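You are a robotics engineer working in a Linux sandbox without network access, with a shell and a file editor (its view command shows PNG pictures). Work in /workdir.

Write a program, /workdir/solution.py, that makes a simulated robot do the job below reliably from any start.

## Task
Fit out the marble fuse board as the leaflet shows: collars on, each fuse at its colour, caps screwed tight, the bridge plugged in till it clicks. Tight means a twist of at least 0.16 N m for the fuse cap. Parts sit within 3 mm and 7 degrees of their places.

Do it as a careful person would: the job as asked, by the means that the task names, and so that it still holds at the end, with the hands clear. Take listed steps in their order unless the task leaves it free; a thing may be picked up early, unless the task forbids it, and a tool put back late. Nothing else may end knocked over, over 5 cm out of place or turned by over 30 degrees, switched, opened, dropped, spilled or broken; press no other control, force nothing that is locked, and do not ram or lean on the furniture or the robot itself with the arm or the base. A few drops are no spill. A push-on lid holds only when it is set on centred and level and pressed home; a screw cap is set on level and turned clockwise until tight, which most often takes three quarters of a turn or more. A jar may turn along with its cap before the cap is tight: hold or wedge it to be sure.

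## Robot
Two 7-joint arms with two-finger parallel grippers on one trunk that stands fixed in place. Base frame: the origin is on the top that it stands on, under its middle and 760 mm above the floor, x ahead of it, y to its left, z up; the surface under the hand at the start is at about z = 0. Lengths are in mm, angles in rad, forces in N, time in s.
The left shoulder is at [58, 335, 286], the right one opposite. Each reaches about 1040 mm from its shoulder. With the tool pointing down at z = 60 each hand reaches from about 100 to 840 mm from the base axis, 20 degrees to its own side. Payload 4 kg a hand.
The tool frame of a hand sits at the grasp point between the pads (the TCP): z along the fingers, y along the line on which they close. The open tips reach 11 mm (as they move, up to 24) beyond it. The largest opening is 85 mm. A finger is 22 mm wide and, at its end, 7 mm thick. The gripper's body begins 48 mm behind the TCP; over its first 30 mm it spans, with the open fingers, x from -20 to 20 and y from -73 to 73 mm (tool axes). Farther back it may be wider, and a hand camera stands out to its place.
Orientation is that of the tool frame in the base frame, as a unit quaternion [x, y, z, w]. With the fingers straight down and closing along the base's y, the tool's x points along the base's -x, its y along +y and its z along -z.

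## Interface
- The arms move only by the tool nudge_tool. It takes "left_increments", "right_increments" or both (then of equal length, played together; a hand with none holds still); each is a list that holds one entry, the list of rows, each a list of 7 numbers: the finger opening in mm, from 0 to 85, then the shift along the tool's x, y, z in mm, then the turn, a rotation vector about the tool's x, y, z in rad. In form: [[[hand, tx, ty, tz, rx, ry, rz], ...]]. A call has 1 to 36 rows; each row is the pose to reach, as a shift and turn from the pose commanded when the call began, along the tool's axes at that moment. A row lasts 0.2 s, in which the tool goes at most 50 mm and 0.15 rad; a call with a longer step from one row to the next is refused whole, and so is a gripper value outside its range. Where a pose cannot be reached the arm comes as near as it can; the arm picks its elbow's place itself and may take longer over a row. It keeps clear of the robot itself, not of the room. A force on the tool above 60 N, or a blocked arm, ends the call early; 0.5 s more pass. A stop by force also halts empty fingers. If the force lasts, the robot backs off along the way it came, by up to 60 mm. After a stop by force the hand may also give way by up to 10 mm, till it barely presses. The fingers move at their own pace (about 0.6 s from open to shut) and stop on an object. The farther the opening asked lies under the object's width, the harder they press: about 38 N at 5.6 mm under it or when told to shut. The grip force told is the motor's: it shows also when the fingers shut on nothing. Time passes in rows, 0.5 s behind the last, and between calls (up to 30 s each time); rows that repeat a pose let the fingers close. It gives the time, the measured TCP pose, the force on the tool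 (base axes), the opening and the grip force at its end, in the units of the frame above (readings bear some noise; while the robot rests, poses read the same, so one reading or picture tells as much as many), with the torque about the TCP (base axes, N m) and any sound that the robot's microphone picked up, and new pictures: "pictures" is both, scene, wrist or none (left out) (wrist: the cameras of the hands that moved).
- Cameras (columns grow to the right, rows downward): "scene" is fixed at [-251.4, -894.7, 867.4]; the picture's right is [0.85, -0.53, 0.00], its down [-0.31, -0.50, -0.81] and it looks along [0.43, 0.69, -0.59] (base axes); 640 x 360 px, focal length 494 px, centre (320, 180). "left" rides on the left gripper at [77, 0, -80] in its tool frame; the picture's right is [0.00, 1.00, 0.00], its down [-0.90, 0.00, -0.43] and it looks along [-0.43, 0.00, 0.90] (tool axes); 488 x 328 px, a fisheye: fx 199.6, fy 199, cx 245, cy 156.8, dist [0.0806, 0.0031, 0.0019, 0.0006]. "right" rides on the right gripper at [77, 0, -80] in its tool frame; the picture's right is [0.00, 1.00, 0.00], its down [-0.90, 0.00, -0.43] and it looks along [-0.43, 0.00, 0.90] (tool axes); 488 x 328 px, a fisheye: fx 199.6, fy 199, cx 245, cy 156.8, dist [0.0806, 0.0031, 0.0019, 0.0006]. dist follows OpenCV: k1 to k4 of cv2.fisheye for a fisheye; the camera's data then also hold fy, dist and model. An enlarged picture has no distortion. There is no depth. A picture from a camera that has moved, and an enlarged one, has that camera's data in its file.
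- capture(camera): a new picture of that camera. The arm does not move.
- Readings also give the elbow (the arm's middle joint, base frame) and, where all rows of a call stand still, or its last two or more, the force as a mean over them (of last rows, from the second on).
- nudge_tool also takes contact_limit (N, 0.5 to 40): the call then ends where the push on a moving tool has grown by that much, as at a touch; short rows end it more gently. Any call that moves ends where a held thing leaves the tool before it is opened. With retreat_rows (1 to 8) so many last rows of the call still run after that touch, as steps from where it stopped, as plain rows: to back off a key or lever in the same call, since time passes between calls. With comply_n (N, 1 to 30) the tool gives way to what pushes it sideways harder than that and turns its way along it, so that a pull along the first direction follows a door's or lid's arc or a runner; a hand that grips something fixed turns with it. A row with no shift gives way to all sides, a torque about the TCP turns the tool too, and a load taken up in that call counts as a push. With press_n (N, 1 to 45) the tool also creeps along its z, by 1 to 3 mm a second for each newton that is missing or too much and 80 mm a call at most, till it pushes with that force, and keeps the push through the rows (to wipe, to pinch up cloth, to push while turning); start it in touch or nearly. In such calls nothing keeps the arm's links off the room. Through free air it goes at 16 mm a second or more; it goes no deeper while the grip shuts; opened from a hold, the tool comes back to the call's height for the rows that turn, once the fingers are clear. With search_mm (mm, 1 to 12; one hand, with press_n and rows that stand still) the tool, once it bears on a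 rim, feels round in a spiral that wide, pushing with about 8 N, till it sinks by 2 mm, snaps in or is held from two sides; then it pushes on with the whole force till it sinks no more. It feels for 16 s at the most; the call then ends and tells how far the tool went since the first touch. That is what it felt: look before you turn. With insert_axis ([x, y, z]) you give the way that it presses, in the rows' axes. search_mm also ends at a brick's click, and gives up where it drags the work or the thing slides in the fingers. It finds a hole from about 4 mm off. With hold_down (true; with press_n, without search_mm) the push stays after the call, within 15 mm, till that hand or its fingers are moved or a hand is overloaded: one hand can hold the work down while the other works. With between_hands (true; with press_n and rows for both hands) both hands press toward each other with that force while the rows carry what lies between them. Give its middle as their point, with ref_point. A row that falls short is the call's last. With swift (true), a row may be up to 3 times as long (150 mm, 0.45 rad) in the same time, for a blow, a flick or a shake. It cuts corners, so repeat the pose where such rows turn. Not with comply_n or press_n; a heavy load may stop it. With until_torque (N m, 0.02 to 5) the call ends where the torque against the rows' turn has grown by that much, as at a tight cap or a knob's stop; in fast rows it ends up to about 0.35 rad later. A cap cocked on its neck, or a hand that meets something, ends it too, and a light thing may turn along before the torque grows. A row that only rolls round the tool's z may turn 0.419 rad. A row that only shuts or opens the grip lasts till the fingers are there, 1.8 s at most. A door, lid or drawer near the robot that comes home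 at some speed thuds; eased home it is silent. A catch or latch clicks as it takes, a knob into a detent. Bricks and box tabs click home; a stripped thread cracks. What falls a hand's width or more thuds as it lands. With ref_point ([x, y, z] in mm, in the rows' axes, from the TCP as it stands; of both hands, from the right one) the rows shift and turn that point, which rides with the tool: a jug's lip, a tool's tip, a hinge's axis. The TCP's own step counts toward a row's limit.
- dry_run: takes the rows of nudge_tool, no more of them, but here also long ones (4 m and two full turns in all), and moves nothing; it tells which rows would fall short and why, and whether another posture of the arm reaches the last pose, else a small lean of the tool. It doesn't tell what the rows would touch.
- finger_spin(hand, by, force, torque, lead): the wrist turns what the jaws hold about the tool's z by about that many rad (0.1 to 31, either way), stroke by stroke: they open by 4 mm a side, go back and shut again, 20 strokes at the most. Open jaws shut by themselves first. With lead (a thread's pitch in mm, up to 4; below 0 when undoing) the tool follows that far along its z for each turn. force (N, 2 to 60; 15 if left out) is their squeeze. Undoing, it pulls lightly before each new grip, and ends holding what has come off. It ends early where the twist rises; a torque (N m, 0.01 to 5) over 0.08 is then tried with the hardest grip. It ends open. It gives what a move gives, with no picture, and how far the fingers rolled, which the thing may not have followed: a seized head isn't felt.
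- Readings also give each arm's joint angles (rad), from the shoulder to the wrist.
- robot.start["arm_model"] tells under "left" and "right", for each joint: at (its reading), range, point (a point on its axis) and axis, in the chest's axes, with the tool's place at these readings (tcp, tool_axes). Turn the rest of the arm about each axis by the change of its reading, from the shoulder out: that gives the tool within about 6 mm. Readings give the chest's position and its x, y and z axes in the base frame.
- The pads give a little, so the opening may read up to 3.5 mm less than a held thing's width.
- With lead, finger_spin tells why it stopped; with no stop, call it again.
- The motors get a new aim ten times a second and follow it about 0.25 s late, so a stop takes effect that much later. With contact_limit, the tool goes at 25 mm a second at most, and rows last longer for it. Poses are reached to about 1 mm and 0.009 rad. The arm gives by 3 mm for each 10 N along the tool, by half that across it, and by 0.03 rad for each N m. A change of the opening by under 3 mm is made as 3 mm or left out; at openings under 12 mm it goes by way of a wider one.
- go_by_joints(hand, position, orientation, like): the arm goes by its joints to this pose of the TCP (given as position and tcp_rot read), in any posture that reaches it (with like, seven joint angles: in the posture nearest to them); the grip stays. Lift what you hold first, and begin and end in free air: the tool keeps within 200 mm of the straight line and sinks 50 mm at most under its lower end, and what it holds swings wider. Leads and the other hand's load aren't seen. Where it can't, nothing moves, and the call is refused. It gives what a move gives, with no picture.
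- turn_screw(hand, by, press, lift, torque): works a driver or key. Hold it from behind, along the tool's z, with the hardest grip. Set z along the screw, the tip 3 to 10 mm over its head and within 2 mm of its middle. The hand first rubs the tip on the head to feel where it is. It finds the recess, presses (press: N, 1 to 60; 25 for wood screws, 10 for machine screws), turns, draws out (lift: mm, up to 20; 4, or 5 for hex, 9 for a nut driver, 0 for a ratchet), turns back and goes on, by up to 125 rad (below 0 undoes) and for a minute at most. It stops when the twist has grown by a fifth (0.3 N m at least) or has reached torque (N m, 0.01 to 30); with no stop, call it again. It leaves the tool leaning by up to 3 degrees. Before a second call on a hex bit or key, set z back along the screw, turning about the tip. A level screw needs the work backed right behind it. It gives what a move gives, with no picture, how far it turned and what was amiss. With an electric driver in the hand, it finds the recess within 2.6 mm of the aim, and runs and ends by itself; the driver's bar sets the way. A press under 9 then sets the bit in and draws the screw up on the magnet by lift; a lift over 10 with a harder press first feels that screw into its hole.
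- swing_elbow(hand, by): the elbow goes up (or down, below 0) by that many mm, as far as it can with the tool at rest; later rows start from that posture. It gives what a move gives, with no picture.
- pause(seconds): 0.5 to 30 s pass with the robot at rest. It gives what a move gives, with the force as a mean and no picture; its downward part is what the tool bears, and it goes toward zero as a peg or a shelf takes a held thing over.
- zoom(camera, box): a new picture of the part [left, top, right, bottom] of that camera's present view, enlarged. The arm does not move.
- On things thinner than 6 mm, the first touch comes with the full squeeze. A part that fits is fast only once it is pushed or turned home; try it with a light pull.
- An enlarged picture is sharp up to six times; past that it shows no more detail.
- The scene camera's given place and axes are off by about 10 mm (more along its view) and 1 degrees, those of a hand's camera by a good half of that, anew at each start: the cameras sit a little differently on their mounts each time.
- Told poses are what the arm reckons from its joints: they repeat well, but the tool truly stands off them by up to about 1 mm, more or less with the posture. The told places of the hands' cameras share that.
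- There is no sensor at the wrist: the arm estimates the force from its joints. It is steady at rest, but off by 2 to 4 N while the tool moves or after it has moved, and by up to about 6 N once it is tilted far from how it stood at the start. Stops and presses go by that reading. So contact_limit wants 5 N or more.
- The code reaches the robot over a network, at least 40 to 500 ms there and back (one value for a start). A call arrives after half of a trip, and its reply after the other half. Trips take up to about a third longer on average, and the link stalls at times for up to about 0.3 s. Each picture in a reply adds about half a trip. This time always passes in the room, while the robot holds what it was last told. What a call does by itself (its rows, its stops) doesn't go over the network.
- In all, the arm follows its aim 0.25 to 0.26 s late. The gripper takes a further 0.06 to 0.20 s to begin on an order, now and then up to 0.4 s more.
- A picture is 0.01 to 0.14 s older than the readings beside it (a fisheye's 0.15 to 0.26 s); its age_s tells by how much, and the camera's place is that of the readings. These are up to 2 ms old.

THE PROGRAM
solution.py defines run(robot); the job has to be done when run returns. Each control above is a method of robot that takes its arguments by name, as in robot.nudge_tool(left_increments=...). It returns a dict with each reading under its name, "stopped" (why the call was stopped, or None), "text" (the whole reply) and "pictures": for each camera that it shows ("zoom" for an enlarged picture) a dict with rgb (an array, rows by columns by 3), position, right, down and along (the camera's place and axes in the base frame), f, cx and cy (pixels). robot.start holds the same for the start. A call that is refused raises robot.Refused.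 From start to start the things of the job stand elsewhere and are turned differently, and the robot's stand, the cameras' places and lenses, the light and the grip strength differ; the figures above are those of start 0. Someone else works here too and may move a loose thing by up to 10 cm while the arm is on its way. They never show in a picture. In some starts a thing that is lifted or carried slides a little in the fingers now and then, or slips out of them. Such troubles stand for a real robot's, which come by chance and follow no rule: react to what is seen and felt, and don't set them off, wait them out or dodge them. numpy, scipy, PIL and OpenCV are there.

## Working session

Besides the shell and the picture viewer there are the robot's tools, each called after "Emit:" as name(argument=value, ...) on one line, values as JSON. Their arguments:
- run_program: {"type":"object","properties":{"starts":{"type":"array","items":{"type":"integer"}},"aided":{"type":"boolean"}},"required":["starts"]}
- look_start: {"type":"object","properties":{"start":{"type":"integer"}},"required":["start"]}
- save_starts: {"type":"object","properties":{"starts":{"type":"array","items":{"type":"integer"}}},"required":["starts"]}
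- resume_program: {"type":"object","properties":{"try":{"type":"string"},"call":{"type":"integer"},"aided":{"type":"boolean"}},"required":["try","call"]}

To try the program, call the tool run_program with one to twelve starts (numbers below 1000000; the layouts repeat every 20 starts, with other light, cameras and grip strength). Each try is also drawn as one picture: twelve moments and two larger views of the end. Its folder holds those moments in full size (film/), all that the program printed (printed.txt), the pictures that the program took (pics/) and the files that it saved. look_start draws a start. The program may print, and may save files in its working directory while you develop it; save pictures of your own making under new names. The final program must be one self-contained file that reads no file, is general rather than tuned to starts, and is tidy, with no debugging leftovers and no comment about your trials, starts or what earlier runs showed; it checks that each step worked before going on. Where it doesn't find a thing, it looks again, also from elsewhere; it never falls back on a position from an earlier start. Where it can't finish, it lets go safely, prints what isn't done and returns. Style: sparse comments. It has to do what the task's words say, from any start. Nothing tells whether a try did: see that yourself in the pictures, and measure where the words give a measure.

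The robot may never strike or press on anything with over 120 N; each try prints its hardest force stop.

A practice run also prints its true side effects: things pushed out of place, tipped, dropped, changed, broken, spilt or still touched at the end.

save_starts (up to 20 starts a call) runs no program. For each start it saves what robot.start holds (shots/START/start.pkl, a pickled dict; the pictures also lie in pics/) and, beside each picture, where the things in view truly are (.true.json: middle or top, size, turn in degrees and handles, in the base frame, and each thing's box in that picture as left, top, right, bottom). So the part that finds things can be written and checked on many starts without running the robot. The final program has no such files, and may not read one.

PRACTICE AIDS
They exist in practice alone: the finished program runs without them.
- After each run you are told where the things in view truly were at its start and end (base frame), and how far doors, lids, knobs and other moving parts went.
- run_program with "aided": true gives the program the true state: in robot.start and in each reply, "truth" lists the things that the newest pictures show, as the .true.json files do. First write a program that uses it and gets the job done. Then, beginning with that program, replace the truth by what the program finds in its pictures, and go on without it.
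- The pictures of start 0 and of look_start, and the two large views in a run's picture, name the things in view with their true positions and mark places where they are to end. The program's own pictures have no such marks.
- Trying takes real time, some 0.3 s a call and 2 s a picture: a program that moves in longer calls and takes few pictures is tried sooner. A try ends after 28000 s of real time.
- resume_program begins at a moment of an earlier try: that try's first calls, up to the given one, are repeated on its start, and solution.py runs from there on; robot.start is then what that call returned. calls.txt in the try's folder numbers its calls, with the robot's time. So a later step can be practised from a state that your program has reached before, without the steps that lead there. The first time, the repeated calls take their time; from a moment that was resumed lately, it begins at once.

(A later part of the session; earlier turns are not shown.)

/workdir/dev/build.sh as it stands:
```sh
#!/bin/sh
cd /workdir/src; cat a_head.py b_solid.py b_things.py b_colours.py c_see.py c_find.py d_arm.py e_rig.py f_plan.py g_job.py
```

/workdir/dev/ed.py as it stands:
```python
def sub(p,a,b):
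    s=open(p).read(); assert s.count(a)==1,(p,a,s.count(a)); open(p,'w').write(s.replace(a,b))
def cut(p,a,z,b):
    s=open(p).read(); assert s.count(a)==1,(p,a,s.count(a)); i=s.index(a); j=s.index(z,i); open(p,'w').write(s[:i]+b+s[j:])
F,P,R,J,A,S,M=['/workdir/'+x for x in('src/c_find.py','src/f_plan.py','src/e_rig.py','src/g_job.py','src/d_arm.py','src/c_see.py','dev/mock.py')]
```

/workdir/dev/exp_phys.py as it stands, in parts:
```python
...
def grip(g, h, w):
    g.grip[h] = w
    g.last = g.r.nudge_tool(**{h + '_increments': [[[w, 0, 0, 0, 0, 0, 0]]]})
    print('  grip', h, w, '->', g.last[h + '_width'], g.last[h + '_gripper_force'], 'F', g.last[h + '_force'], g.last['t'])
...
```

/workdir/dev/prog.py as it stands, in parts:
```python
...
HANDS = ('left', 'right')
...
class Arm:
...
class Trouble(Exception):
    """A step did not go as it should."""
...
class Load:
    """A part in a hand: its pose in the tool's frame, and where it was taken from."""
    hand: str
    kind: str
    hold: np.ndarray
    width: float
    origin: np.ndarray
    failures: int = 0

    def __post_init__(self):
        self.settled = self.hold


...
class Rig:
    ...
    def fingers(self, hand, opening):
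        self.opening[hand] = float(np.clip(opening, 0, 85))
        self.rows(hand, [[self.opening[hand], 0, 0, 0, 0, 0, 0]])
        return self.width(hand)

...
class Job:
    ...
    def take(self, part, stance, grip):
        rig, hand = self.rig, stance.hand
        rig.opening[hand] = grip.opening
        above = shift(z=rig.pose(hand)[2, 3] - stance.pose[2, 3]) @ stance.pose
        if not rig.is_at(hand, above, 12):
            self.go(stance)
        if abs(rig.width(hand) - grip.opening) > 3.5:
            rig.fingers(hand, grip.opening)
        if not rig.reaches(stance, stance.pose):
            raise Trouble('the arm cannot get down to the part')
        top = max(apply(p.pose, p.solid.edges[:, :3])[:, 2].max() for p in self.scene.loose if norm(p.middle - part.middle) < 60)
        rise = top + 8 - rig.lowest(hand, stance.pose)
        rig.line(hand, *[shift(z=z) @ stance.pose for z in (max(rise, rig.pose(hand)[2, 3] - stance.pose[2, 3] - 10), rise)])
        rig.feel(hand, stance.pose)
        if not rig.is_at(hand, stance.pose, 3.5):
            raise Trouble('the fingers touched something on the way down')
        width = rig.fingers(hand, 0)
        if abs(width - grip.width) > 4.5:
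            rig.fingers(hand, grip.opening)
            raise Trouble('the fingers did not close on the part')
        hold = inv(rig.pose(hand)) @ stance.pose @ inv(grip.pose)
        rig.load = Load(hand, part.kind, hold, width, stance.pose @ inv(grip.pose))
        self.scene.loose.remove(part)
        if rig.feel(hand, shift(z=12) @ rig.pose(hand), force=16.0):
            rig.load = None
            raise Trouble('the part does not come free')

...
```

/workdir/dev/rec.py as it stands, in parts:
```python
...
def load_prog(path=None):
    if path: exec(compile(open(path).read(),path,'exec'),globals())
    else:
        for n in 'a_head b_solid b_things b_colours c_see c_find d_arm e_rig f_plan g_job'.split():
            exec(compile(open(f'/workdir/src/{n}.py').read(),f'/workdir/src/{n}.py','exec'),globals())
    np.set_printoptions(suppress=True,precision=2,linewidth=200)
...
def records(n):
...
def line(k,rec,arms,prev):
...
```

```bash
cd /workdir; cat > /tmp/tr.py <<'E'
exec(open('/workdir/dev/rec.py').read().split("if __name__")[0]); load_prog()
n,a,b,name=sys.argv[1],int(sys.argv[2]),int(sys.argv[3]),sys.argv[4]
start,R=records(n); arms={h:Arm(start,h) for h in HANDS}
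for k in range(a,b):
    print(line(k,R[k],arms,None)[:150])
    r=R[k][2]
    if not isinstance(r,str) and R[k][0]=='zoom': print('        ',[(np.round(t['centre']).astype(int).tolist(),round(t.get('tilt',0))) for t in r.get('truth') or [] if name in t['name']])
E
python3 /tmp/tr.py 242 48 64 collar; python3 /tmp/tr.py 246 198 214 'fuse cap';  python3 /tmp/tr.py 251 147 163 'fuse cap'
```

```text
 48 139.5 nudge travel<park<go<fetch                   r n21 [ 342 -480  378] w85 F[ 0 -1 -2] Tz0.01 sw-0.08 
 49 144.5 nudge travel<park<go<fetch                   r n20 [ 251 -570  451] w85 F[ 0  0 -2] Tz0.07 sw-0.02 
 50 148.2 nudge travel<go<fetch                        l n13 [338 472 257] w67 F[-1 -1  0] Tz0.04 sw-0.14 
 51 151.5 nudge travel<go<fetch                        l n12 [234 288 102] w67 F[ 0  1 -2] Tz0.12 sw0.02 
 52   0.0 zoom  look<look<examine<fetch               l
         [([225, 365, 19], 0), ([225, 290, 19], 0), ([202, 219, 19], 0)]
 53 154.4 nudge travel<go<take<fetch                   l n3 [234 290 107] w67 F[-2 -1  0] Tz-0.16 sw0.00 
 54   0.0 dry_r reaches<take<fetch                    every row is in reach
 55 156.5 nudge take<fetch                             l n3 [230 290  57] w67 F[-1  0 -1] Tz0.07 sw0.01 
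 56 158.3 nudge feel<take<fetch                        l n3 [234 290  39] w67 F[-2  0 -1] Tz0.08 sw0.01 
 57 160.2 nudge fingers<take<fetch                     l n1 [233 290  39] w0 F[-1  0 -1] Tz0.07 sw0.01 
 58 162.1 nudge fingers<take<fetch                     l n1 [233 290  39] w67 F[-1  0 -1] Tz0.07 sw0.01 
 59 163.7 nudge rise<withdraw                          l n3 [233 290 106] w67 F[-2  1 -2] Tz0.08 sw0.00 
 60 168.4 nudge travel<go<survey<choose<fetch          l n19 [274 363 296] w67 F[-1  0 -1] Tz0.07 sw0.04 
 61   0.0 zoom  look<look<survey<choose<fetch         l
         [([232, 366, 19], 0), ([265, 292, 19], 0), ([208, 220, 19], 0)]
 62   0.0 zoom  look<look<take_stock<survey<choose<fetl
         [([232, 366, 19], 0), ([265, 292, 19], 0), ([208, 220, 19], 0)]
 63   0.0 zoom  look<look<examine<take_stock<survey<chl
         [([232, 366, 19], 0), ([265, 292, 19], 0), ([208, 220, 19], 0)]
198 495.1 finge screw                                  r n0 [353  37  87] w55 F[1 0 0] Tz0.02 sw0.16 fingers rolled: 1.239 | strokes: 3 | stopped: the
199 496.1 nudge rise<screw                             r n2 [354  38 122] w55 F[1 0 2] Tz0.09 sw0.16 
200   0.0 zoom  look<look<fit_in<height_in<cap_height<r
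         [([294, -152, 28], 0), ([354, 37, 66], 0), ([422, 40, 66], 0)]
201 499.4 nudge travel<go<fetch                        r n7 [ 293 -154  131] w55 F[ 1 -1  1] Tz0.13 sw0.08 
202   0.0 zoom  look<look<examine<fetch               r
         [([294, -152, 28], 0), ([354, 37, 66], 0), ([422, 40, 66], 0)]
203 502.8 nudge travel<go<take<fetch                   r n8 [ 294 -152  131] w55 F[1 0 0] Tz0.01 sw0.03 
204   0.0 dry_r reaches<take<fetch                    every row is in reach
205 504.4 nudge take<fetch                             r n4 [ 294 -152   75] w55 F[2 0 1] Tz0.21 sw0.03 
206 506.1 nudge feel<take<fetch                        r n4 [ 294 -152   48] w55 F[ 1 -1  0] Tz0.01 sw0.03 
207 507.5 nudge fingers<take<fetch                     r n1 [ 294 -152   48] w0 F[ 1 -1  1] Tz0.09 sw0.02 
208 508.8 nudge fingers<take<fetch                     r n1 [ 294 -152   48] w56 F[ 1 -1  0] Tz0.08 sw0.02 
209 510.2 nudge rise<withdraw                          r n4 [ 294 -152  132] w56 F[1 0 1] Tz0.03 sw0.03 
210 514.5 nudge travel<go<survey<choose<fetch          r n18 [ 348 -216  285] w56 F[ 1 -1  0] Tz0.21 sw-0.04 
211   0.0 zoom  look<look<survey<choose<fetch         r
         [([335, -192, 28], 0), ([354, 37, 66], 0), ([422, 40, 66], 0)]
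212   0.0 zoom  look<look<take_stock<survey<choose<fetr
         [([335, -192, 28], 0), ([354, 37, 66], 0), ([422, 40, 66], 0)]
213   0.0 zoom  look<look<examine<take_stock<survey<chr
         [([335, -192, 28], 0), ([354, 37, 66], 0), ([422, 40, 66], 0)]
147 285.2 nudge rise<insert                            l n2 [354  53 114] w32 F[-1  0  0] Tz-0.07 sw0.48 
148   0.0 zoom  look<look<fit_in<height_in<insert     l
         [([261, -175, 28], 0), ([276, -264, 28], 0), ([278, -336, 28], 0)]
149 291.3 nudge travel<park<go<fetch                   l n18 [449 402 286] w32 F[-1 -1  0] Tz-0.05 sw0.10 
150 295.6 nudge travel<park<go<fetch                   l n17 [251 570 450] w32 F[0 0 0] Tz-0.20 sw0.01 
151 300.5 nudge travel<go<fetch                        r n20 [ 281 -265  118] w55 F[ 0 -2  0] Tz0.05 sw-0.28 
152   0.0 zoom  look<look<examine<fetch               r
         [([261, -175, 28], 0), ([276, -264, 28], 0), ([278, -336, 28], 0)]
153   0.0 dry_r reaches<take<fetch                    every row is in reach
154 303.8 nudge take<fetch                             r n3 [ 280 -267   76] w55 F[1 0 0] Tz0.15 sw-0.30 
155 305.9 nudge feel<take<fetch                        r n4 [ 281 -267   49] w55 F[ 0 -2  0] Tz0.04 sw-0.29 
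156 307.5 nudge fingers<take<fetch                     r n1 [ 281 -267   49] w0 F[ 0 -2  0] Tz0.06 sw-0.29 
157 309.0 nudge fingers<take<fetch                     r n1 [ 281 -267   49] w56 F[ 0 -2  0] Tz0.05 sw-0.29 
158 310.5 nudge rise<withdraw                          r n3 [ 282 -267  126] w56 F[-1  0  0] Tz0.01 sw-0.28 
159 317.3 go_by by_joints<travel<go<survey<choose<fetc r n0 [ 320 -307  240] w56 F[ 1 -1  1] Tz-0.14 sw-0.40 
160 321.2 go_by by_joints<travel<go<survey<choose<fetc r n0 [ 322 -335  297] w56 F[ 1 -2  1] Tz-0.06 sw-0.45 
161 322.3 nudge travel<go<survey<choose<fetch          r n1 [ 322 -335  297] w56 F[ 1 -2  1] Tz-0.06 sw-0.45 
162   0.0 zoom  look<look<survey<choose<fetch         r
         [([261, -175, 28], 0), ([337, -282, 28], 0), ([278, -336, 28], 0)]
```

```bash
cd /workdir; cat src/b_solid.py src/b_colours.py; dev/build.sh > /tmp/p.py; python3 -m pyflakes /tmp/p.py 2>&1 | head; awk 'length>120' /tmp/p.py | wc -l;  awk 'length>130' /tmp/p.py | wc -l; grep -n "#" /tmp/p.py
```

```text
# ---------------------------------------------------------------- solid models

STUFFS = 12
OTHER_STUFF, WHITE, BRASS, DARK, GREEN, RED, BLUE, WOOD, TABLE, GLASS, GLOSS, SHEEN = range(STUFFS)


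def box(stuff, x, y, z, bevel=0.0):
    return 'box', (x[0], y[0], z[0], x[1], y[1], z[1], bevel, stuff)


def tube(stuff, z, radius, bore=0.0, at=(0.0, 0.0)):
    low, high = radius if isinstance(radius, tuple) else (radius, radius)
    return 'tube', (*at, *z, low, high, bore, stuff)


class Solid:
    """Boxes and upright, possibly tapered or hollow cylinders, each of one stuff."""

    def __init__(self, *pieces, pitch=2.0):
        self.boxes = np.array([p for kind, p in pieces if kind == 'box'], float).reshape(-1, 8)
        self.tubes = np.array([p for kind, p in pieces if kind == 'tube'], float).reshape(-1, 8)
        self.stuff = np.r_[self.boxes[:, 7], self.tubes[:, 7]].astype(int)
        self.pitch = pitch
        edges = [e for b in self.boxes for e in self.box_edges(b)] + [e for t in self.tubes for e in self.rims(t)]
        self.edges = np.concatenate(edges)
        self.low, self.high = self.edges[:, :3].min(0), self.edges[:, :3].max(0)
        self.middle = (self.low + self.high) / 2
        self.radius = norm(self.edges[:, :3] - self.middle, axis=1).max()

    def spread(self, length):
        count = int(np.clip(length / self.pitch, 1, 48))
        return (np.arange(count) + 0.5) / count

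    def box_edges(self, b):
        """Rows of place, direction, the way in to the centre of the bevel, and its radius."""
        for k, i, j in ((0, 1, 2), (1, 2, 0), (2, 0, 1)):
            s = self.spread(b[k + 3] - b[k] - 2 * b[6])
            for high_i, high_j in itertools.product((0, 1), repeat=2):
                rows = np.zeros((len(s), 10))
                rows[:, k] = b[k] + b[6] + s * (b[k + 3] - b[k] - 2 * b[6])
                rows[:, [i, j, 3 + k, 9]] = b[i + 3 * high_i], b[j + 3 * high_j], 1, b[6]
                rows[:, [6 + i, 6 + j]] = b[6] * (1 - 2 * high_i), b[6] * (1 - 2 * high_j)
                yield rows

    def rims(self, t):
        for z, r in ((t[2], t[4]), (t[3], t[5]), (t[2], t[6]), (t[3], t[6])):
            if r > 0:
                a = 2 * np.pi * self.spread(max(2 * np.pi * r, 12 * self.pitch))
                rows = np.zeros((len(a), 10))
                rows[:, :5] = np.c_[t[0] + r * np.cos(a), t[1] + r * np.sin(a), 0 * a + z, -np.sin(a), np.cos(a)]
                yield rows

    def outline(self, eye):
        """All edges, with the flanks of the cylinders as they are seen from the eye."""
        rows = [self.edges]
        for x, y, z0, z1, r0, r1, _, _ in self.tubes[self.tubes[:, 3] - self.tubes[:, 2] > 1.5]:
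            to = eye - (x, y, z0)
            cosine = (r0 + (r1 - r0) * to[2] / (z1 - z0)) / (norm(to[:2]) + 1e-9)
            s = self.spread(z1 - z0)[:, None]
            for sign in (1, -1) if abs(cosine) < 1 else ():
                a = np.arctan2(to[1], to[0]) + sign * np.arccos(cosine)
                low, high = (np.array([x + r * np.cos(a), y + r * np.sin(a), z]) for r, z in ((r0, z0), (r1, z1)))
                rows.append(np.c_[low + s * (high - low), 0 * s + unit(high - low), np.zeros((len(s), 4))])
        return np.concatenate(rows)

    def cast(self, eye, rays):
        """Distance to the first hit, and its stuff, for each ray."""
        rays = np.where(np.abs(rays) < 1e-7, 1e-7, rays).astype(np.float32)
        dx, dy, dz = rays.T[:, :, None]
        near = ((self.boxes[:, :3] - eye).astype(np.float32)[None] / rays[:, None]).T
        far = ((self.boxes[:, 3:6] - eye).astype(np.float32)[None] / rays[:, None]).T
        enter, leave = np.minimum(near, far).max(0).T, np.maximum(near, far).min(0).T
        hits = [np.where((enter <= leave) & (enter > 0), enter, np.inf)]
        if len(self.tubes):
            x, y, z0, z1, r0, r1, bore, _ = (self.tubes - [*eye, eye[2], 0, 0, 0, 0]).T.astype(np.float32)
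            slope = (r1 - r0) / (z1 - z0)
            best = np.full((len(rays), len(x)), np.inf, np.float32)
            for z, r in ((z0, r0), (z1, r1)):
                t = z / dz
                off = (t * dx - x) ** 2 + (t * dy - y) ** 2
                best = np.where((off <= r * r) & (off >= bore * bore) & (t > 0) & (t < best), t, best)
            for r, k, sign in ((r0 - slope * z0, slope, -1), (bore, 0 * slope, 1)):
                a = dx * dx + dy * dy - (k * dz) ** 2 + 1e-9
                b = dx * x + dy * y + k * r * dz
                square = b * b - a * (x * x + y * y - r * r)
                t = (b + sign * np.sqrt(np.maximum(square, 0))) / a
                best = np.where((square > 0) & (t * dz >= z0) & (t * dz <= z1) & (t > 0) & (t < best), t, best)
            hits.append(best)
        hits = np.concatenate(hits, 1)
        far = hits.min(1)
        return far, np.where(np.isfinite(far), self.stuff[hits.argmin(1)], OTHER_STUFF)

    def distance(self, points):
        """Signed distance from the surface, with the bores filled."""
        best = np.full(points.shape[:-1], np.inf, np.float32)
        x, y, z = np.moveaxis(points, -1, 0)
        gaps = [(np.maximum(b[0] - x, x - b[3]), np.maximum(b[1] - y, y - b[4]), np.maximum(b[2] - z, z - b[5]))
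                for b in self.boxes]
        gaps += [(np.hypot(x - t[0], y - t[1]) - max(t[4], t[5]), np.maximum(t[2] - z, z - t[3])) for t in self.tubes]
        for gap in gaps:
            gap = np.array(gap)
            best = np.minimum(best, norm(np.maximum(gap, 0), axis=0) + np.minimum(gap.max(0), 0))
        return best


def cast_all(things, eye, rays):
    """Like Solid.cast for pairs of solid and pose; also tells which of them was hit."""
    far, stuff, which = np.full(len(rays), np.inf), np.zeros(len(rays), int), np.full(len(rays), -1)
    for k, (solid, pose) in enumerate(things):
        to = apply(pose, solid.middle) - eye
        near = np.flatnonzero(to @ to - np.maximum(rays @ to, 0) ** 2 < solid.radius ** 2 + 25)
        t, s = solid.cast(apply(inv(pose), eye), rays[near] @ pose[:3, :3])
        front = t < far[near]
        far[near[front]], stuff[near[front]], which[near[front]] = t[front], s[front], k
    return far, stuff, which


# Shades of each stuff, in hundredths of a natural log: weight; the mean lightness, redness and blueness;
# their spreads; and how redness goes with lightness, and blueness with both.
COLOURS = (
    (WHITE, 0.15, 495, 10, -20, 25, 7, 9, 0.0, 0.0, -1.2),
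    (WHITE, 0.90, 538, 0, 0, 24, 4.5, 5.5, -0.09, 0.12, -0.5),
    (BRASS, 0.08, 385, 35, -146, 29, 13, 28, -0.12, -0.8, 0.0),
    (BRASS, 0.15, 440, 29, -176, 26, 7, 27, -0.08, 1.1, -1.1),
    (BRASS, 0.25, 495, 21, -72, 28, 6, 17, -0.14, 0.4, -2.5),
    (DARK, 0.30, 370, 40, -80, 32, 8, 27, -0.09, -0.4, -1.5),
    (DARK, 0.30, 350, 8, -12, 45, 14, 12, 0.0, 0.0, -0.5),
    (DARK, 0.60, 435, 16, -14, 36, 8, 8, -0.16, 0.1, -0.6),
    (GREEN, 0.15, 435, -75, -65, 35, 20, 16, 0.2, 0.2, 0.3),
    (GREEN, 0.55, 484, -58, -47, 28, 14, 9, 0.5, 0.14, 0.6),
    (RED, 0.25, 430, 115, -70, 35, 20, 26, -0.4, 0.45, -0.7),
    (RED, 0.40, 492, 80, -21, 25, 16, 11, -0.6, 0.15, -0.4),
    (BLUE, 0.15, 440, -60, 56, 35, 28, 13, 0.0, 0.0, -0.25),
    (BLUE, 0.50, 502, -42, 46, 25, 14, 10, 0.5, 0.0, -0.6),
    (WOOD, 0.15, 440, 35, -92, 30, 8, 25, -0.08, 0.1, -3.5),
    (WOOD, 1.20, 513, 21, -36, 25, 6, 10, -0.2, 0.27, -1.4),
    (TABLE, 1.30, 486, -24, -8, 24, 7, 5.5, 0.09, 0.08, 0.15),
    (TABLE, 0.25, 435, -23, -13, 35, 8, 8, 0.0, 0.07, 0.0),
)
LOOKS = np.eye(STUFFS, dtype=np.float32)
LOOKS[OTHER_STUFF] = 0
LOOKS[BRASS, [WOOD, WHITE]] = 0.3
LOOKS[DARK, WHITE] = 0.2
LOOKS[WHITE, WOOD] = 0.2
LOOKS[[GREEN, RED, BLUE], DARK] = 0.25
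LOOKS[GLASS] = 1 - LOOKS[WHITE]
LOOKS[GLOSS, [DARK, BRASS, WOOD, TABLE, WHITE]] = 1.0, 0.8, 0.6, 0.4, 0.3
LOOKS[SHEEN, [DARK, WHITE]] = 1.0, 0.8
LIGHTNESS = np.full(STUFFS, 0.5)
LIGHTNESS[[WHITE, DARK, GLASS, GLOSS, OTHER_STUFF]] = 1.0, 0.0, 0.3, 0.3, 0.7
python3.13: No module named pyflakes
42
8
68:# ---------------------------------------------------------------- solid models
253:# Shades of each stuff, in hundredths of a natural log: weight; the mean lightness, redness and blueness;
254:# their spreads; and how redness goes with lightness, and blueness with both.
288:# ---------------------------------------------------------------- seeing
494:# ---------------------------------------------------------------- finding
814:# ---------------------------------------------------------------- kinematics
937:# ---------------------------------------------------------------- moving
1117:# ---------------------------------------------------------------- planning
1124:# Things of unknown height stand beyond the free ground: how far out the hand and wrist may be, by their height.
1128:# The widths that the jaws can close on; then, for each way in, the tool's pitch from the part's top,
1129:# the height at which it aims, and how far the finger tips go past that.
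1378:# ---------------------------------------------------------------- the job
1469:    # ------------------------------------------------------------ getting about
1523:    # ------------------------------------------------------------ looking
1649:    # ------------------------------------------------------------ taking a part
1815:    # ------------------------------------------------------------ fitting a part
```

```bash
cd /workdir; python3 /tmp/tr.py 242 215 262 'fuse cap' | cut -c1-140
```

```text
215 528.8 nudge travel<park<go<survey<choose<fetch     r n16 [ 360 -452  356] w0 F[-1  0 -3] Tz-0.03 sw0.06 
216 532.9 nudge travel<park<go<survey<choose<fetch     r n16 [ 250 -570  450] w0 F[0 0 0] Tz-0.06 sw0.02 
217 537.9 nudge travel<go<survey<choose<fetch          l n20 [405 353 370] w32 F[-1  0 -1] Tz-0.06 sw0.04 
218 542.7 nudge travel<go<survey<choose<fetch          l n19 [330  97 296] w32 F[-1  0 -2] Tz0.13 sw0.19 
219   0.0 zoom  look<look<survey<choose<fetch         l
         [([260, -255, 28], 180), ([282, -44, 66], 0), ([209, -427, 18], 180)]
220   0.0 zoom  look<look<take_stock<survey<choose<fetl
         [([260, -255, 28], 180), ([282, -44, 66], 0), ([209, -427, 18], 180)]
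221   0.0 zoom  look<look<examine<take_stock<survey<chl
         [([260, -255, 28], 180), ([282, -44, 66], 0), ([209, -427, 18], 180)]
222   0.0 zoom  look<look<examine<take_stock<survey<chl
         [([260, -255, 28], 180), ([282, -44, 66], 0), ([209, -427, 18], 180)]
223   0.0 zoom  look<look<examine<take_stock<survey<chl
         [([260, -255, 28], 180), ([282, -44, 66], 0), ([209, -427, 18], 180)]
224   0.0 zoom  look<look<examine<take_stock<survey<chl
         [([260, -255, 28], 180), ([282, -44, 66], 0), ([209, -427, 18], 180)]
225 560.7 nudge travel<park<go<fetch                   l n20 [386 377 379] w32 F[-1 -1 -2] Tz-0.06 sw0.02 
226 565.4 nudge travel<park<go<fetch                   l n19 [251 571 451] w32 F[-2 -1 -2] Tz0.07 sw0.01 
227 569.0 nudge travel<go<fetch                        r n13 [ 361 -467  220] w55 F[-1  0  0] Tz0.15 sw0.13 
228 572.4 nudge travel<go<fetch                        r n12 [ 261 -256  137] w55 F[ 0 -2  1] Tz0.07 sw-0.05 
229   0.0 zoom  look<look<examine<fetch               r
         [([260, -255, 28], 180), ([282, -44, 66], 0), ([209, -427, 18], 180)]
230 577.9 nudge travel<go<take<fetch                   r n3 [ 264 -253  133] w55 F[ 0 -3 -1] Tz-0.07 sw-0.06 
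231   0.0 dry_r reaches<take<fetch                    every row is in reach
232 579.9 nudge take<fetch                             r n3 [ 263 -253   77] w55 F[ 0 -1  1] Tz-0.09 sw-0.07 
233 582.2 nudge feel<take<fetch                        r n4 [ 264 -253   45] w55 F[-1  0  0] Tz0.09 sw-0.06 
234 584.3 nudge fingers<take<fetch                     r n1 [ 264 -253   45] w38 F[-1  0  0] Tz0.10 sw-0.06 
235 585.8 nudge feel<take<fetch                        r n2 [ 264 -253   57] w38 F[-1  0 -1] Tz-0.05 sw-0.07 
236 590.8 nudge travel<go<pass_over                    r n16 [ 185 -116  147] w38 F[-1 -4  0] Tz-0.20 sw-0.02 
237 594.8 nudge travel<go<pass_over                    r n15 [387 -17 218] w38 F[ 1 -7 -3] Tz0.19 sw-0.05 
238 599.0 nudge travel<pass_over                       l n16 [385 105 229] w52 F[-2  0 -2] Tz0.58 sw0.35 
239   0.0 zoom  look<look<pass_over                   l
         [([390, 0, 214], 94), ([282, -44, 66], 0), ([209, -427, 18], 180)]
240   0.0 zoom  look<look<pass_over                   r
         [([390, 0, 214], 94), ([282, -44, 66], 0), ([209, -427, 18], 180)]
241   0.0 dry_r reaches<pass_over                     every row is in reach
242 602.8 nudge pass_over                              l n3 [385  54 220] w52 F[-3  0 -2] Tz0.36 sw0.40 
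243 605.2 nudge feel<pass_over                         l n4 [390  22 218] w52 F[-2  0 -3] Tz0.39 sw0.44 
244 607.3 nudge fingers<pass_over                      l n1 [389  23 218] w38 F[-3  0 -2] Tz0.27 sw0.44 
245 608.6 nudge fingers<pass_over                      r n1 [387 -17 218] w50 F[ 2 -7 -1] Tz0.19 sw-0.05 
246 610.3 nudge pass_over                              r n4 [382 -91 226] w50 F[ 1 -4 -2] Tz-0.06 sw0.02 
247 613.6 go_by by_joints<travel<park<pass_over        r n0 [ 352 -269  331] w50 F[ 1 -4 -1] Tz0.00 sw-0.17 
248 616.1 go_by by_joints<travel<park<pass_over        r n0 [ 313 -444  398] w50 F[ 1 -5 -1] Tz-0.10 sw-0.17 
249 618.3 go_by by_joints<travel<park<pass_over        r n0 [ 262 -556  442] w50 F[-2 -1 -4] Tz0.01 sw-0.11 
250 619.6 go_by by_joints<travel<park<pass_over        r n0 [ 250 -570  450] w50 F[ 0 -1 -1] Tz0.09 sw-0.08 
251 620.7 nudge travel<park<pass_over                  r n1 [ 250 -570  450] w50 F[ 0 -1  0] Tz0.10 sw-0.07 
252 625.2 nudge travel<go<insert                       l n17 [186  30 156] w38 F[ 0  0 -2] Tz0.03 sw0.47 
253 629.6 nudge travel<go<insert                       l n17 [298  24 149] w38 F[-1 -1 -3] Tz0.07 sw0.53 
254   0.0 zoom  look<look<aim<insert                  l
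         [([293, 22, 128], 1), ([282, -44, 66], 0), ([209, -427, 18], 180)]
255   0.0 dry_r reaches<insert                        every row is in reach
256 632.6 nudge insert                                 l n2 [298  24 124] w38 F[-2 -1 -1] Tz0.06 sw0.53 
257   0.0 zoom  look<look<aim<insert                  l
         [([294, 22, 103], 0), ([282, -44, 66], 0), ([209, -427, 18], 180)]
258 636.2 nudge feel<insert                            l n4 [299  25  99] w38 F[-1  0  0] Tz0.26 sw0.53 stopped in row 4 (left hand): the fo
259 637.6 nudge fingers<release<insert                 l n1 [299  25  99] w47 F[-2  0  0] Tz0.28 sw0.53 
260 638.9 nudge rise<insert                            l n2 [300  25 131] w47 F[-1  0 -2] Tz0.07 sw0.53 
261   0.0 zoom  look<look<fit_in<height_in<insert     l
         [([295, 23, 77], 0), ([282, -44, 66], 0), ([209, -427, 18], 180)]
```

```bash
cd /workdir; for n in 229 233 239; do echo == $n; python3 - <<E
import re
L=[l.split() for l in open('/workdir/runs/012_start$n/calls.txt')]
s=''.join({'nudge_tool':'n','zoom':'z','dry_run':'D','go_by_joints':'j','finger_spin':'S'}.get(l[3],'?') for l in L if len(l)>3)
print(s)
for m in re.finditer('zzz+',s):
    if m.start()>50:
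        a=s.rfind('D',0,m.start()); print([(l[1],l[3][0]) for l in L[a:m.start()+1]])
E
done; python3 /tmp/tr.py 242 203 215 'fuse cap' | cut -c1-200; grep -l slipped runs/*/printed.txt
```

```text
== 229
nnzzjjjjnnznznznnzzzzzzzzzznnnzjjnznzjjjjnzzzzzzznnnnnznDnnnnnzDnznnnznznDnnnnnzDnznnnzjjjnzDnnnnjjjnzDnznnnznznznDnnnnnzDnznnnznznDnnnnnzDnznnnnznzDnnnnnzDnznnnznnnnnzDnnnnnzDnznnnznznnSSnznznznzjjnzDnnnnnnnnnnzzzzzzzzznnnnzDnnnnnnnzzDnnnnnnnnzDnznnnznznnSSnznnnnzDnnnnnnnzzDnnnnnnnnzDnznnnznznnSSnznnnnzDnnnnnnzzDnnnnnnnnzDnznznnnnnnnn
[('466.2', 'd'), ('467.9', 'n'), ('470.0', 'n'), ('472.1', 'n'), ('473.5', 'n'), ('475.5', 'n'), ('479.9', 'n'), ('484.0', 'n'), ('488.1', 'n'), ('493.0', 'n'), ('497.7', 'n'), ('498.1', 'z')]
== 233
nnzzjjjjnnznznzjjjjnzzzzzzzzznnnzjjnznzjjjjnzzzzzznnnnznDnnnnnzDnznnnznzDnnnnnzDnznnnznnjjjjjjjjjjjnzDnnnnjjjjnzDnznnnznnnnznDnnnnnzDnznnnznznDnnnnnzDnznnnznznDnnnnnnnnnnzzzzzzzzzzzzzzzzzznnnnzzzzznzDnnnnnzDnznnnznnnnzDnnnnnzDnznnnznznnSSnznznDnnnnnzDnznnnnznznnSSnznzDnnnnnzDnznnnznznnSSnzjjjjnznDnnnnnnzzDnnnnnnnnnnzDnznnnnnnnn
[('266.8', 'd'), ('267.9', 'n'), ('269.5', 'n'), ('270.6', 'n'), ('271.8', 'n'), ('272.8', 'n'), ('273.8', 'n'), ('277.6', 'n'), ('281.2', 'n'), ('285.8', 'n'), ('290.2', 'n'), ('290.2', 'z')]
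[('266.8', 'd'), ('267.9', 'n'), ('269.5', 'n'), ('270.6', 'n'), ('271.8', 'n'), ('272.8', 'n'), ('273.8', 'n'), ('277.6', 'n'), ('281.2', 'n'), ('285.8', 'n'), ('290.2', 'n'), ('290.2', 'z'), ('290.4', 'z'), ('293.0', 'z'), ('293.5', 'z'), ('294.1', 'z'), ('294.6', 'z'), ('294.9', 'z'), ('295.1', 'z'), ('295.7', 'z'), ('296.1', 'z'), ('296.5', 'z'), ('296.6', 'z'), ('296.9', 'z'), ('297.2', 'z'), ('297.3', 'z'), ('297.7', 'z'), ('298.1', 'z'), ('298.5', 'z'), ('303.2', 'n'), ('307.6', 'n'), ('312.2', 'n'), ('316.5', 'n'), ('316.6', 'z')]
== 239
nnzzjjjjnnznznznzzzzzzznnnnzjjnznzjjjjjjnzzzzzzzznnnnznDnnnnnzDnznnnzjjjnznDnnnnnzDnznnnznnnnnzDnnnnjjjnzDnznnnznnnnznDnnnnnzDnznnnznznDnnnnnzDnznnnznzDnnnnnzDnznnnznnnnzDnnnnnnnnnzzzzzzzzznnnnzDnnnnnzDnznnnznznnSSnznznDnnnnnzDnznnnznznnSSnznnnzDnnnnnnnnzzDnnnnnnnnnzDnznnnznznnSSnznnnzDnnnnnnnzzDnnnnnnnnzDnznnnnnnn
[('299.6', 'd'), ('301.1', 'n'), ('302.9', 'n'), ('304.5', 'n'), ('305.7', 'n'), ('307.3', 'n'), ('310.2', 'n'), ('313.1', 'n'), ('317.8', 'n'), ('322.2', 'n'), ('322.3', 'z')]
203   0.0 zoom  look<look<examine<fetch               r
         [([194, -206, 28], 0), ([282, -44, 66], 0), ([209, -427, 18], 180)]
204 504.8 nudge travel<go<fetch                        r n11 [ 206 -234  144] w55 F[ 0  1 -1] Tz0.09 sw-0.04 
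205 507.7 nudge travel<go<fetch                        r n10 [ 199 -205  133] w55 F[-2  0  0] Tz0.24 sw-0.14 
206   0.0 zoom  look<look<examine<fetch               r
         [([194, -206, 28], 0), ([282, -44, 66], 0), ([209, -427, 18], 180)]
207 510.9 nudge travel<go<take<fetch                   r n3 [ 199 -202  134] w55 F[ 0 -1 -2] Tz0.09 sw-0.15 
208   0.0 dry_r reaches<take<fetch                    every row is in reach
209 513.1 nudge take<fetch                             r n4 [ 199 -202   77] w55 F[-1 -1  0] Tz0.29 sw-0.20 
210 515.3 nudge feel<take<fetch                        r n4 [ 199 -203   49] w55 F[-2  0 -1] Tz0.10 sw-0.21 
211 516.8 nudge fingers<take<fetch                     r n1 [ 199 -202   49] w37 F[-2  0 -1] Tz0.06 sw-0.20 
212 518.3 nudge feel<take<fetch                        r n2 [ 198 -202   62] w37 F[-1 -1 -2] Tz0.11 sw-0.20 
213 520.1 nudge travel<go<insert                       r n9 [ 237 -140  150] w0 F[-2 -1  0] Tz0.07 sw-0.19 stopped in row 5 (right hand): the held thi
214 524.5 nudge travel<park<go<survey<choose<fetch     r n17 [ 365 -274  258] w0 F[-1  0  0] Tz0.01 sw0.00 
runs/010_start101/printed.txt
runs/011_start202/printed.txt
runs/012_start229/printed.txt
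runs/012_start233/printed.txt
runs/012_start239/printed.txt
runs/013_start242/printed.txt
```

```bash
cd /workdir; python3 - <<'E'
exec(open('/workdir/dev/ed.py').read())
sub(J,"""            if abs(width - grip.width) > 4.5:
                raise Trouble('the taking hand""","""            if abs(width - grip.width) > 4.5:
                rig.fingers(taker, grip.opening)
                raise Trouble('the taking hand""")
sub(R,'''"""A part in a hand: its pose in the tool's frame, and where it was taken from."""''','''"""A part in a hand: its pose in the tool's frame, as last seen and as it last settled, and where it came from."""''')
E
dev/build.sh > /tmp/before.py; cd src; awk 'length>120 {print FILENAME":"FNR":"$0}' *.py
```

```text
b_things.py:36:    'collar': Solid(*[tube(stuff, z, 24.8, bore=18.4) for stuff, z in ((DARK, (0, 1.7)), (GLOSS, (1.7, 16.3)), (DARK, (16.3, 18)))],
b_things.py:45:    'collar': Solid(*[tube(DARK, z, r, bore=18.7) for z, r in (((0, 1.8), (23, 24.8)), ((1.8, 16.2), 24.8), ((16.2, 18), (24.8, 23)))]),
c_find.py:39:        disc = np.array([(r * np.cos(a), r * np.sin(a), 0) for r in (radius / 2, radius) for a in np.arange(16) * np.pi / 8])
c_find.py:43:            if heights.max() == heights.min() < 15 and clearance(spot + disc + Z * (heights[0] + 9), self.things() + self.robot) > 8:
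c_find.py:51:        corners = [apply(pose, solid.edges[::5, :3])[:, :2] for solid, pose in self.things(loose=False) + sure + self.robot]
c_find.py:113:        poses = [] if expected is None else [shift(*by) @ expected for by in itertools.product((0, -9, 9, -18, 18), repeat=2)]
c_find.py:119:                poses.append(shift(*(a + b)[:2] / 2) @ turn(Z * np.arctan2(*(b - a)[1::-1])) @ shift(-(x_a + x_b) / 2, 58))
c_find.py:265:                if score > 0.16 and len(rivals) < 4 and all(score > 0.6 * s and t[:3, 2] @ pose[:3, 2] < 0.9 for s, t in rivals):
c_find.py:283:        starts = [(level, np.zeros(3), 0.025) for level in set(heights if thorough else self.scene.ground(middle[None]))]
c_find.py:309:        return Part(kind, shift(*sight * sunk / sight[2]) @ pose, float(np.sqrt(support * colours)) * self.odds(kind, pose))
d_arm.py:42:        error = np.c_[(poses[:, :3, 3] - tool[:, :3, 3]) / 300, rotvec(poses[:, :3, :3] @ np.swapaxes(tool[:, :3, :3], 1, 2))]
e_rig.py:178:        picture = self.robot.zoom(camera=hand, box=np.r_[centre - side, centre + side].astype(int).tolist())['pictures']['zoom']
f_plan.py:12:SHELL = np.r_[hand_model(60).edges[::5, :3], Solid(*[tube(DARK, (z - 60, z), 52) for z in (-170, -280)], pitch=25).edges[:, :3]]
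f_plan.py:41:        cost = (0.7 if lean > 0 else 1.6) * lean ** 2 + 0.4 * abs(lean) + 0.2 * k + 0.12 * shallow + 0.05 * (17 - spare) + abs(roll)
f_plan.py:112:        points = apply(poses[live], np.concatenate([hand_model(round(o)).edges[k % 2::2, :3] for k, o in enumerate(openings)]))
f_plan.py:128:        posture = squeeze(arm.room(found) * reached, 0.1, 0.45) + squeeze(least_gap(arm.bones(found), others) - 2 * LIMB, 5, 60)
f_plan.py:140:        """Poses and joint angles of a way on which the joints turn about evenly, the hand and its load above the level."""
f_plan.py:221:                gap = min(hand_model(round(w)).distance(apply(inv(pose), given)).min() for w in (grip.width, grip.opening))
f_plan.py:236:        leans = np.array([turn(Z * yaw) @ turn(Y * pitch) for yaw in (0, -0.35, 0.35) for pitch in (0, -0.4, 0.4, -0.8, 0.8)])
f_plan.py:243:            parts = np.concatenate([shift(x, 0, 215) @ leans @ level @ shift(*-MODELS[kind].middle) for x in (290, 340, 390)])
g_job.py:7:    """A part's place on the board; the heights of its foot clear above it, set down and home; how far it may stand proud."""
g_job.py:43:        self.scene = Scene([(ARM_BASE, shift(*at)) for at in [(0, 0), *[arm.shoulder[:2] for arm in self.rig.arms.values()]]])
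g_job.py:86:        for step in (self.withdraw, self.put_down, self.withdraw, *[functools.partial(self.park, hand) for hand in HANDS]):
g_job.py:192:        camera.white = np.median(np.concatenate([v.colours(pixels[stuff == WHITE]) for v, pixels, stuff, _ in shown]), 0)
g_job.py:195:            board, _ = fit(BOARD, board, views, scene.robot, (6, 6, 0.3, 0.002, 0.002, 0.05), reach=reach, mount_doubt=MOUNT_DOUBT)
g_job.py:212:            pose, support = fit(BOARD, scene.board, [view], others, (reach, reach, 0.8, 0.004, 0.004, reach / 130), reach=reach)
g_job.py:227:        taken = sum(slot.kind == kind for slot in self.scene.fitted) + bool(self.rig.load and self.rig.load.kind == kind)
g_job.py:241:        seen = [self.examine(hand, hint, hints) for hint in hints if all(norm(hint.middle - place) > 15 for place in self.false)]
g_job.py:244:            if len(self.candidates(part.kind)) < self.wanted(part.kind) and all(norm(part.middle - p.middle) > 22 for p in scene.loose):
g_job.py:254:        if abs(spot[1] - self.scene.board[1, 3]) < 330 and self.follow_board(self.look(hand, self.scene.board[:3, 3], 170)) is None:
g_job.py:272:        return max((p for p in seen if p.score > 0.4 and norm(p.middle - part.middle) < 26), key=lambda p: p.score, default=None)
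g_job.py:337:        top = max(apply(p.pose, p.solid.edges[:, :3])[:, 2].max() for p in self.scene.loose if norm(p.middle - part.middle) < 60)
g_job.py:339:        rig.line(hand, *[shift(z=z) @ stance.pose for z in (max(rise, rig.pose(hand)[2, 3] - stance.pose[2, 3] - 10), rise)])
g_job.py:364:            pose, support = fit(solid, start, bare, [], (doubt, 1, doubt, 0.012, doubt / 50, 0.01), axes=tool, reach=2 + doubt)
g_job.py:369:        tries = [attempt(slide, 0, 1.4) for slide in (0, -5, 3, 6, 9, 12.5)] + [attempt(slide, 0, 4) for slide in (0, 7)]
g_job.py:385:        plan = self.planner.meeting(giver, load.kind, load.hold, load.width, self.scene.board @ slot.seat(slot.rest), rig.joints(giver))
g_job.py:426:        stances = [self.planner.best(load.hand, shift(*spot + 4 * Z) @ poses, 0.01 * norm(spot - foot) + 4 * (spot is foot),
g_job.py:456:        return shift(*place[:3, 3]) @ turn(unit(tilt) * np.arcsin(norm(tilt))) @ shift(*-part[:3, 3]) @ rig.pose(load.hand)
g_job.py:462:            stance = self.planner.setting(hand, load.kind, load.hold, load.width, self.scene.board @ slot.seat(slot.rest))
g_job.py:498:        poses = np.concatenate([self.scene.board @ tips @ downward(0, lean) @ shift(z=-tip_reach(0)) for lean in (0, 0.2, -0.2)])
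g_job.py:537:        """The height of the part if it stands straight in the slot, about as high as expected; it then counts as fitted."""
g_job.py:540:        if part.score < max(0.54, self.hanging.score - 0.03) or foot[2] > slot.rest + 5.5 or norm(foot[:2] - slot.place) > 3.5:
```

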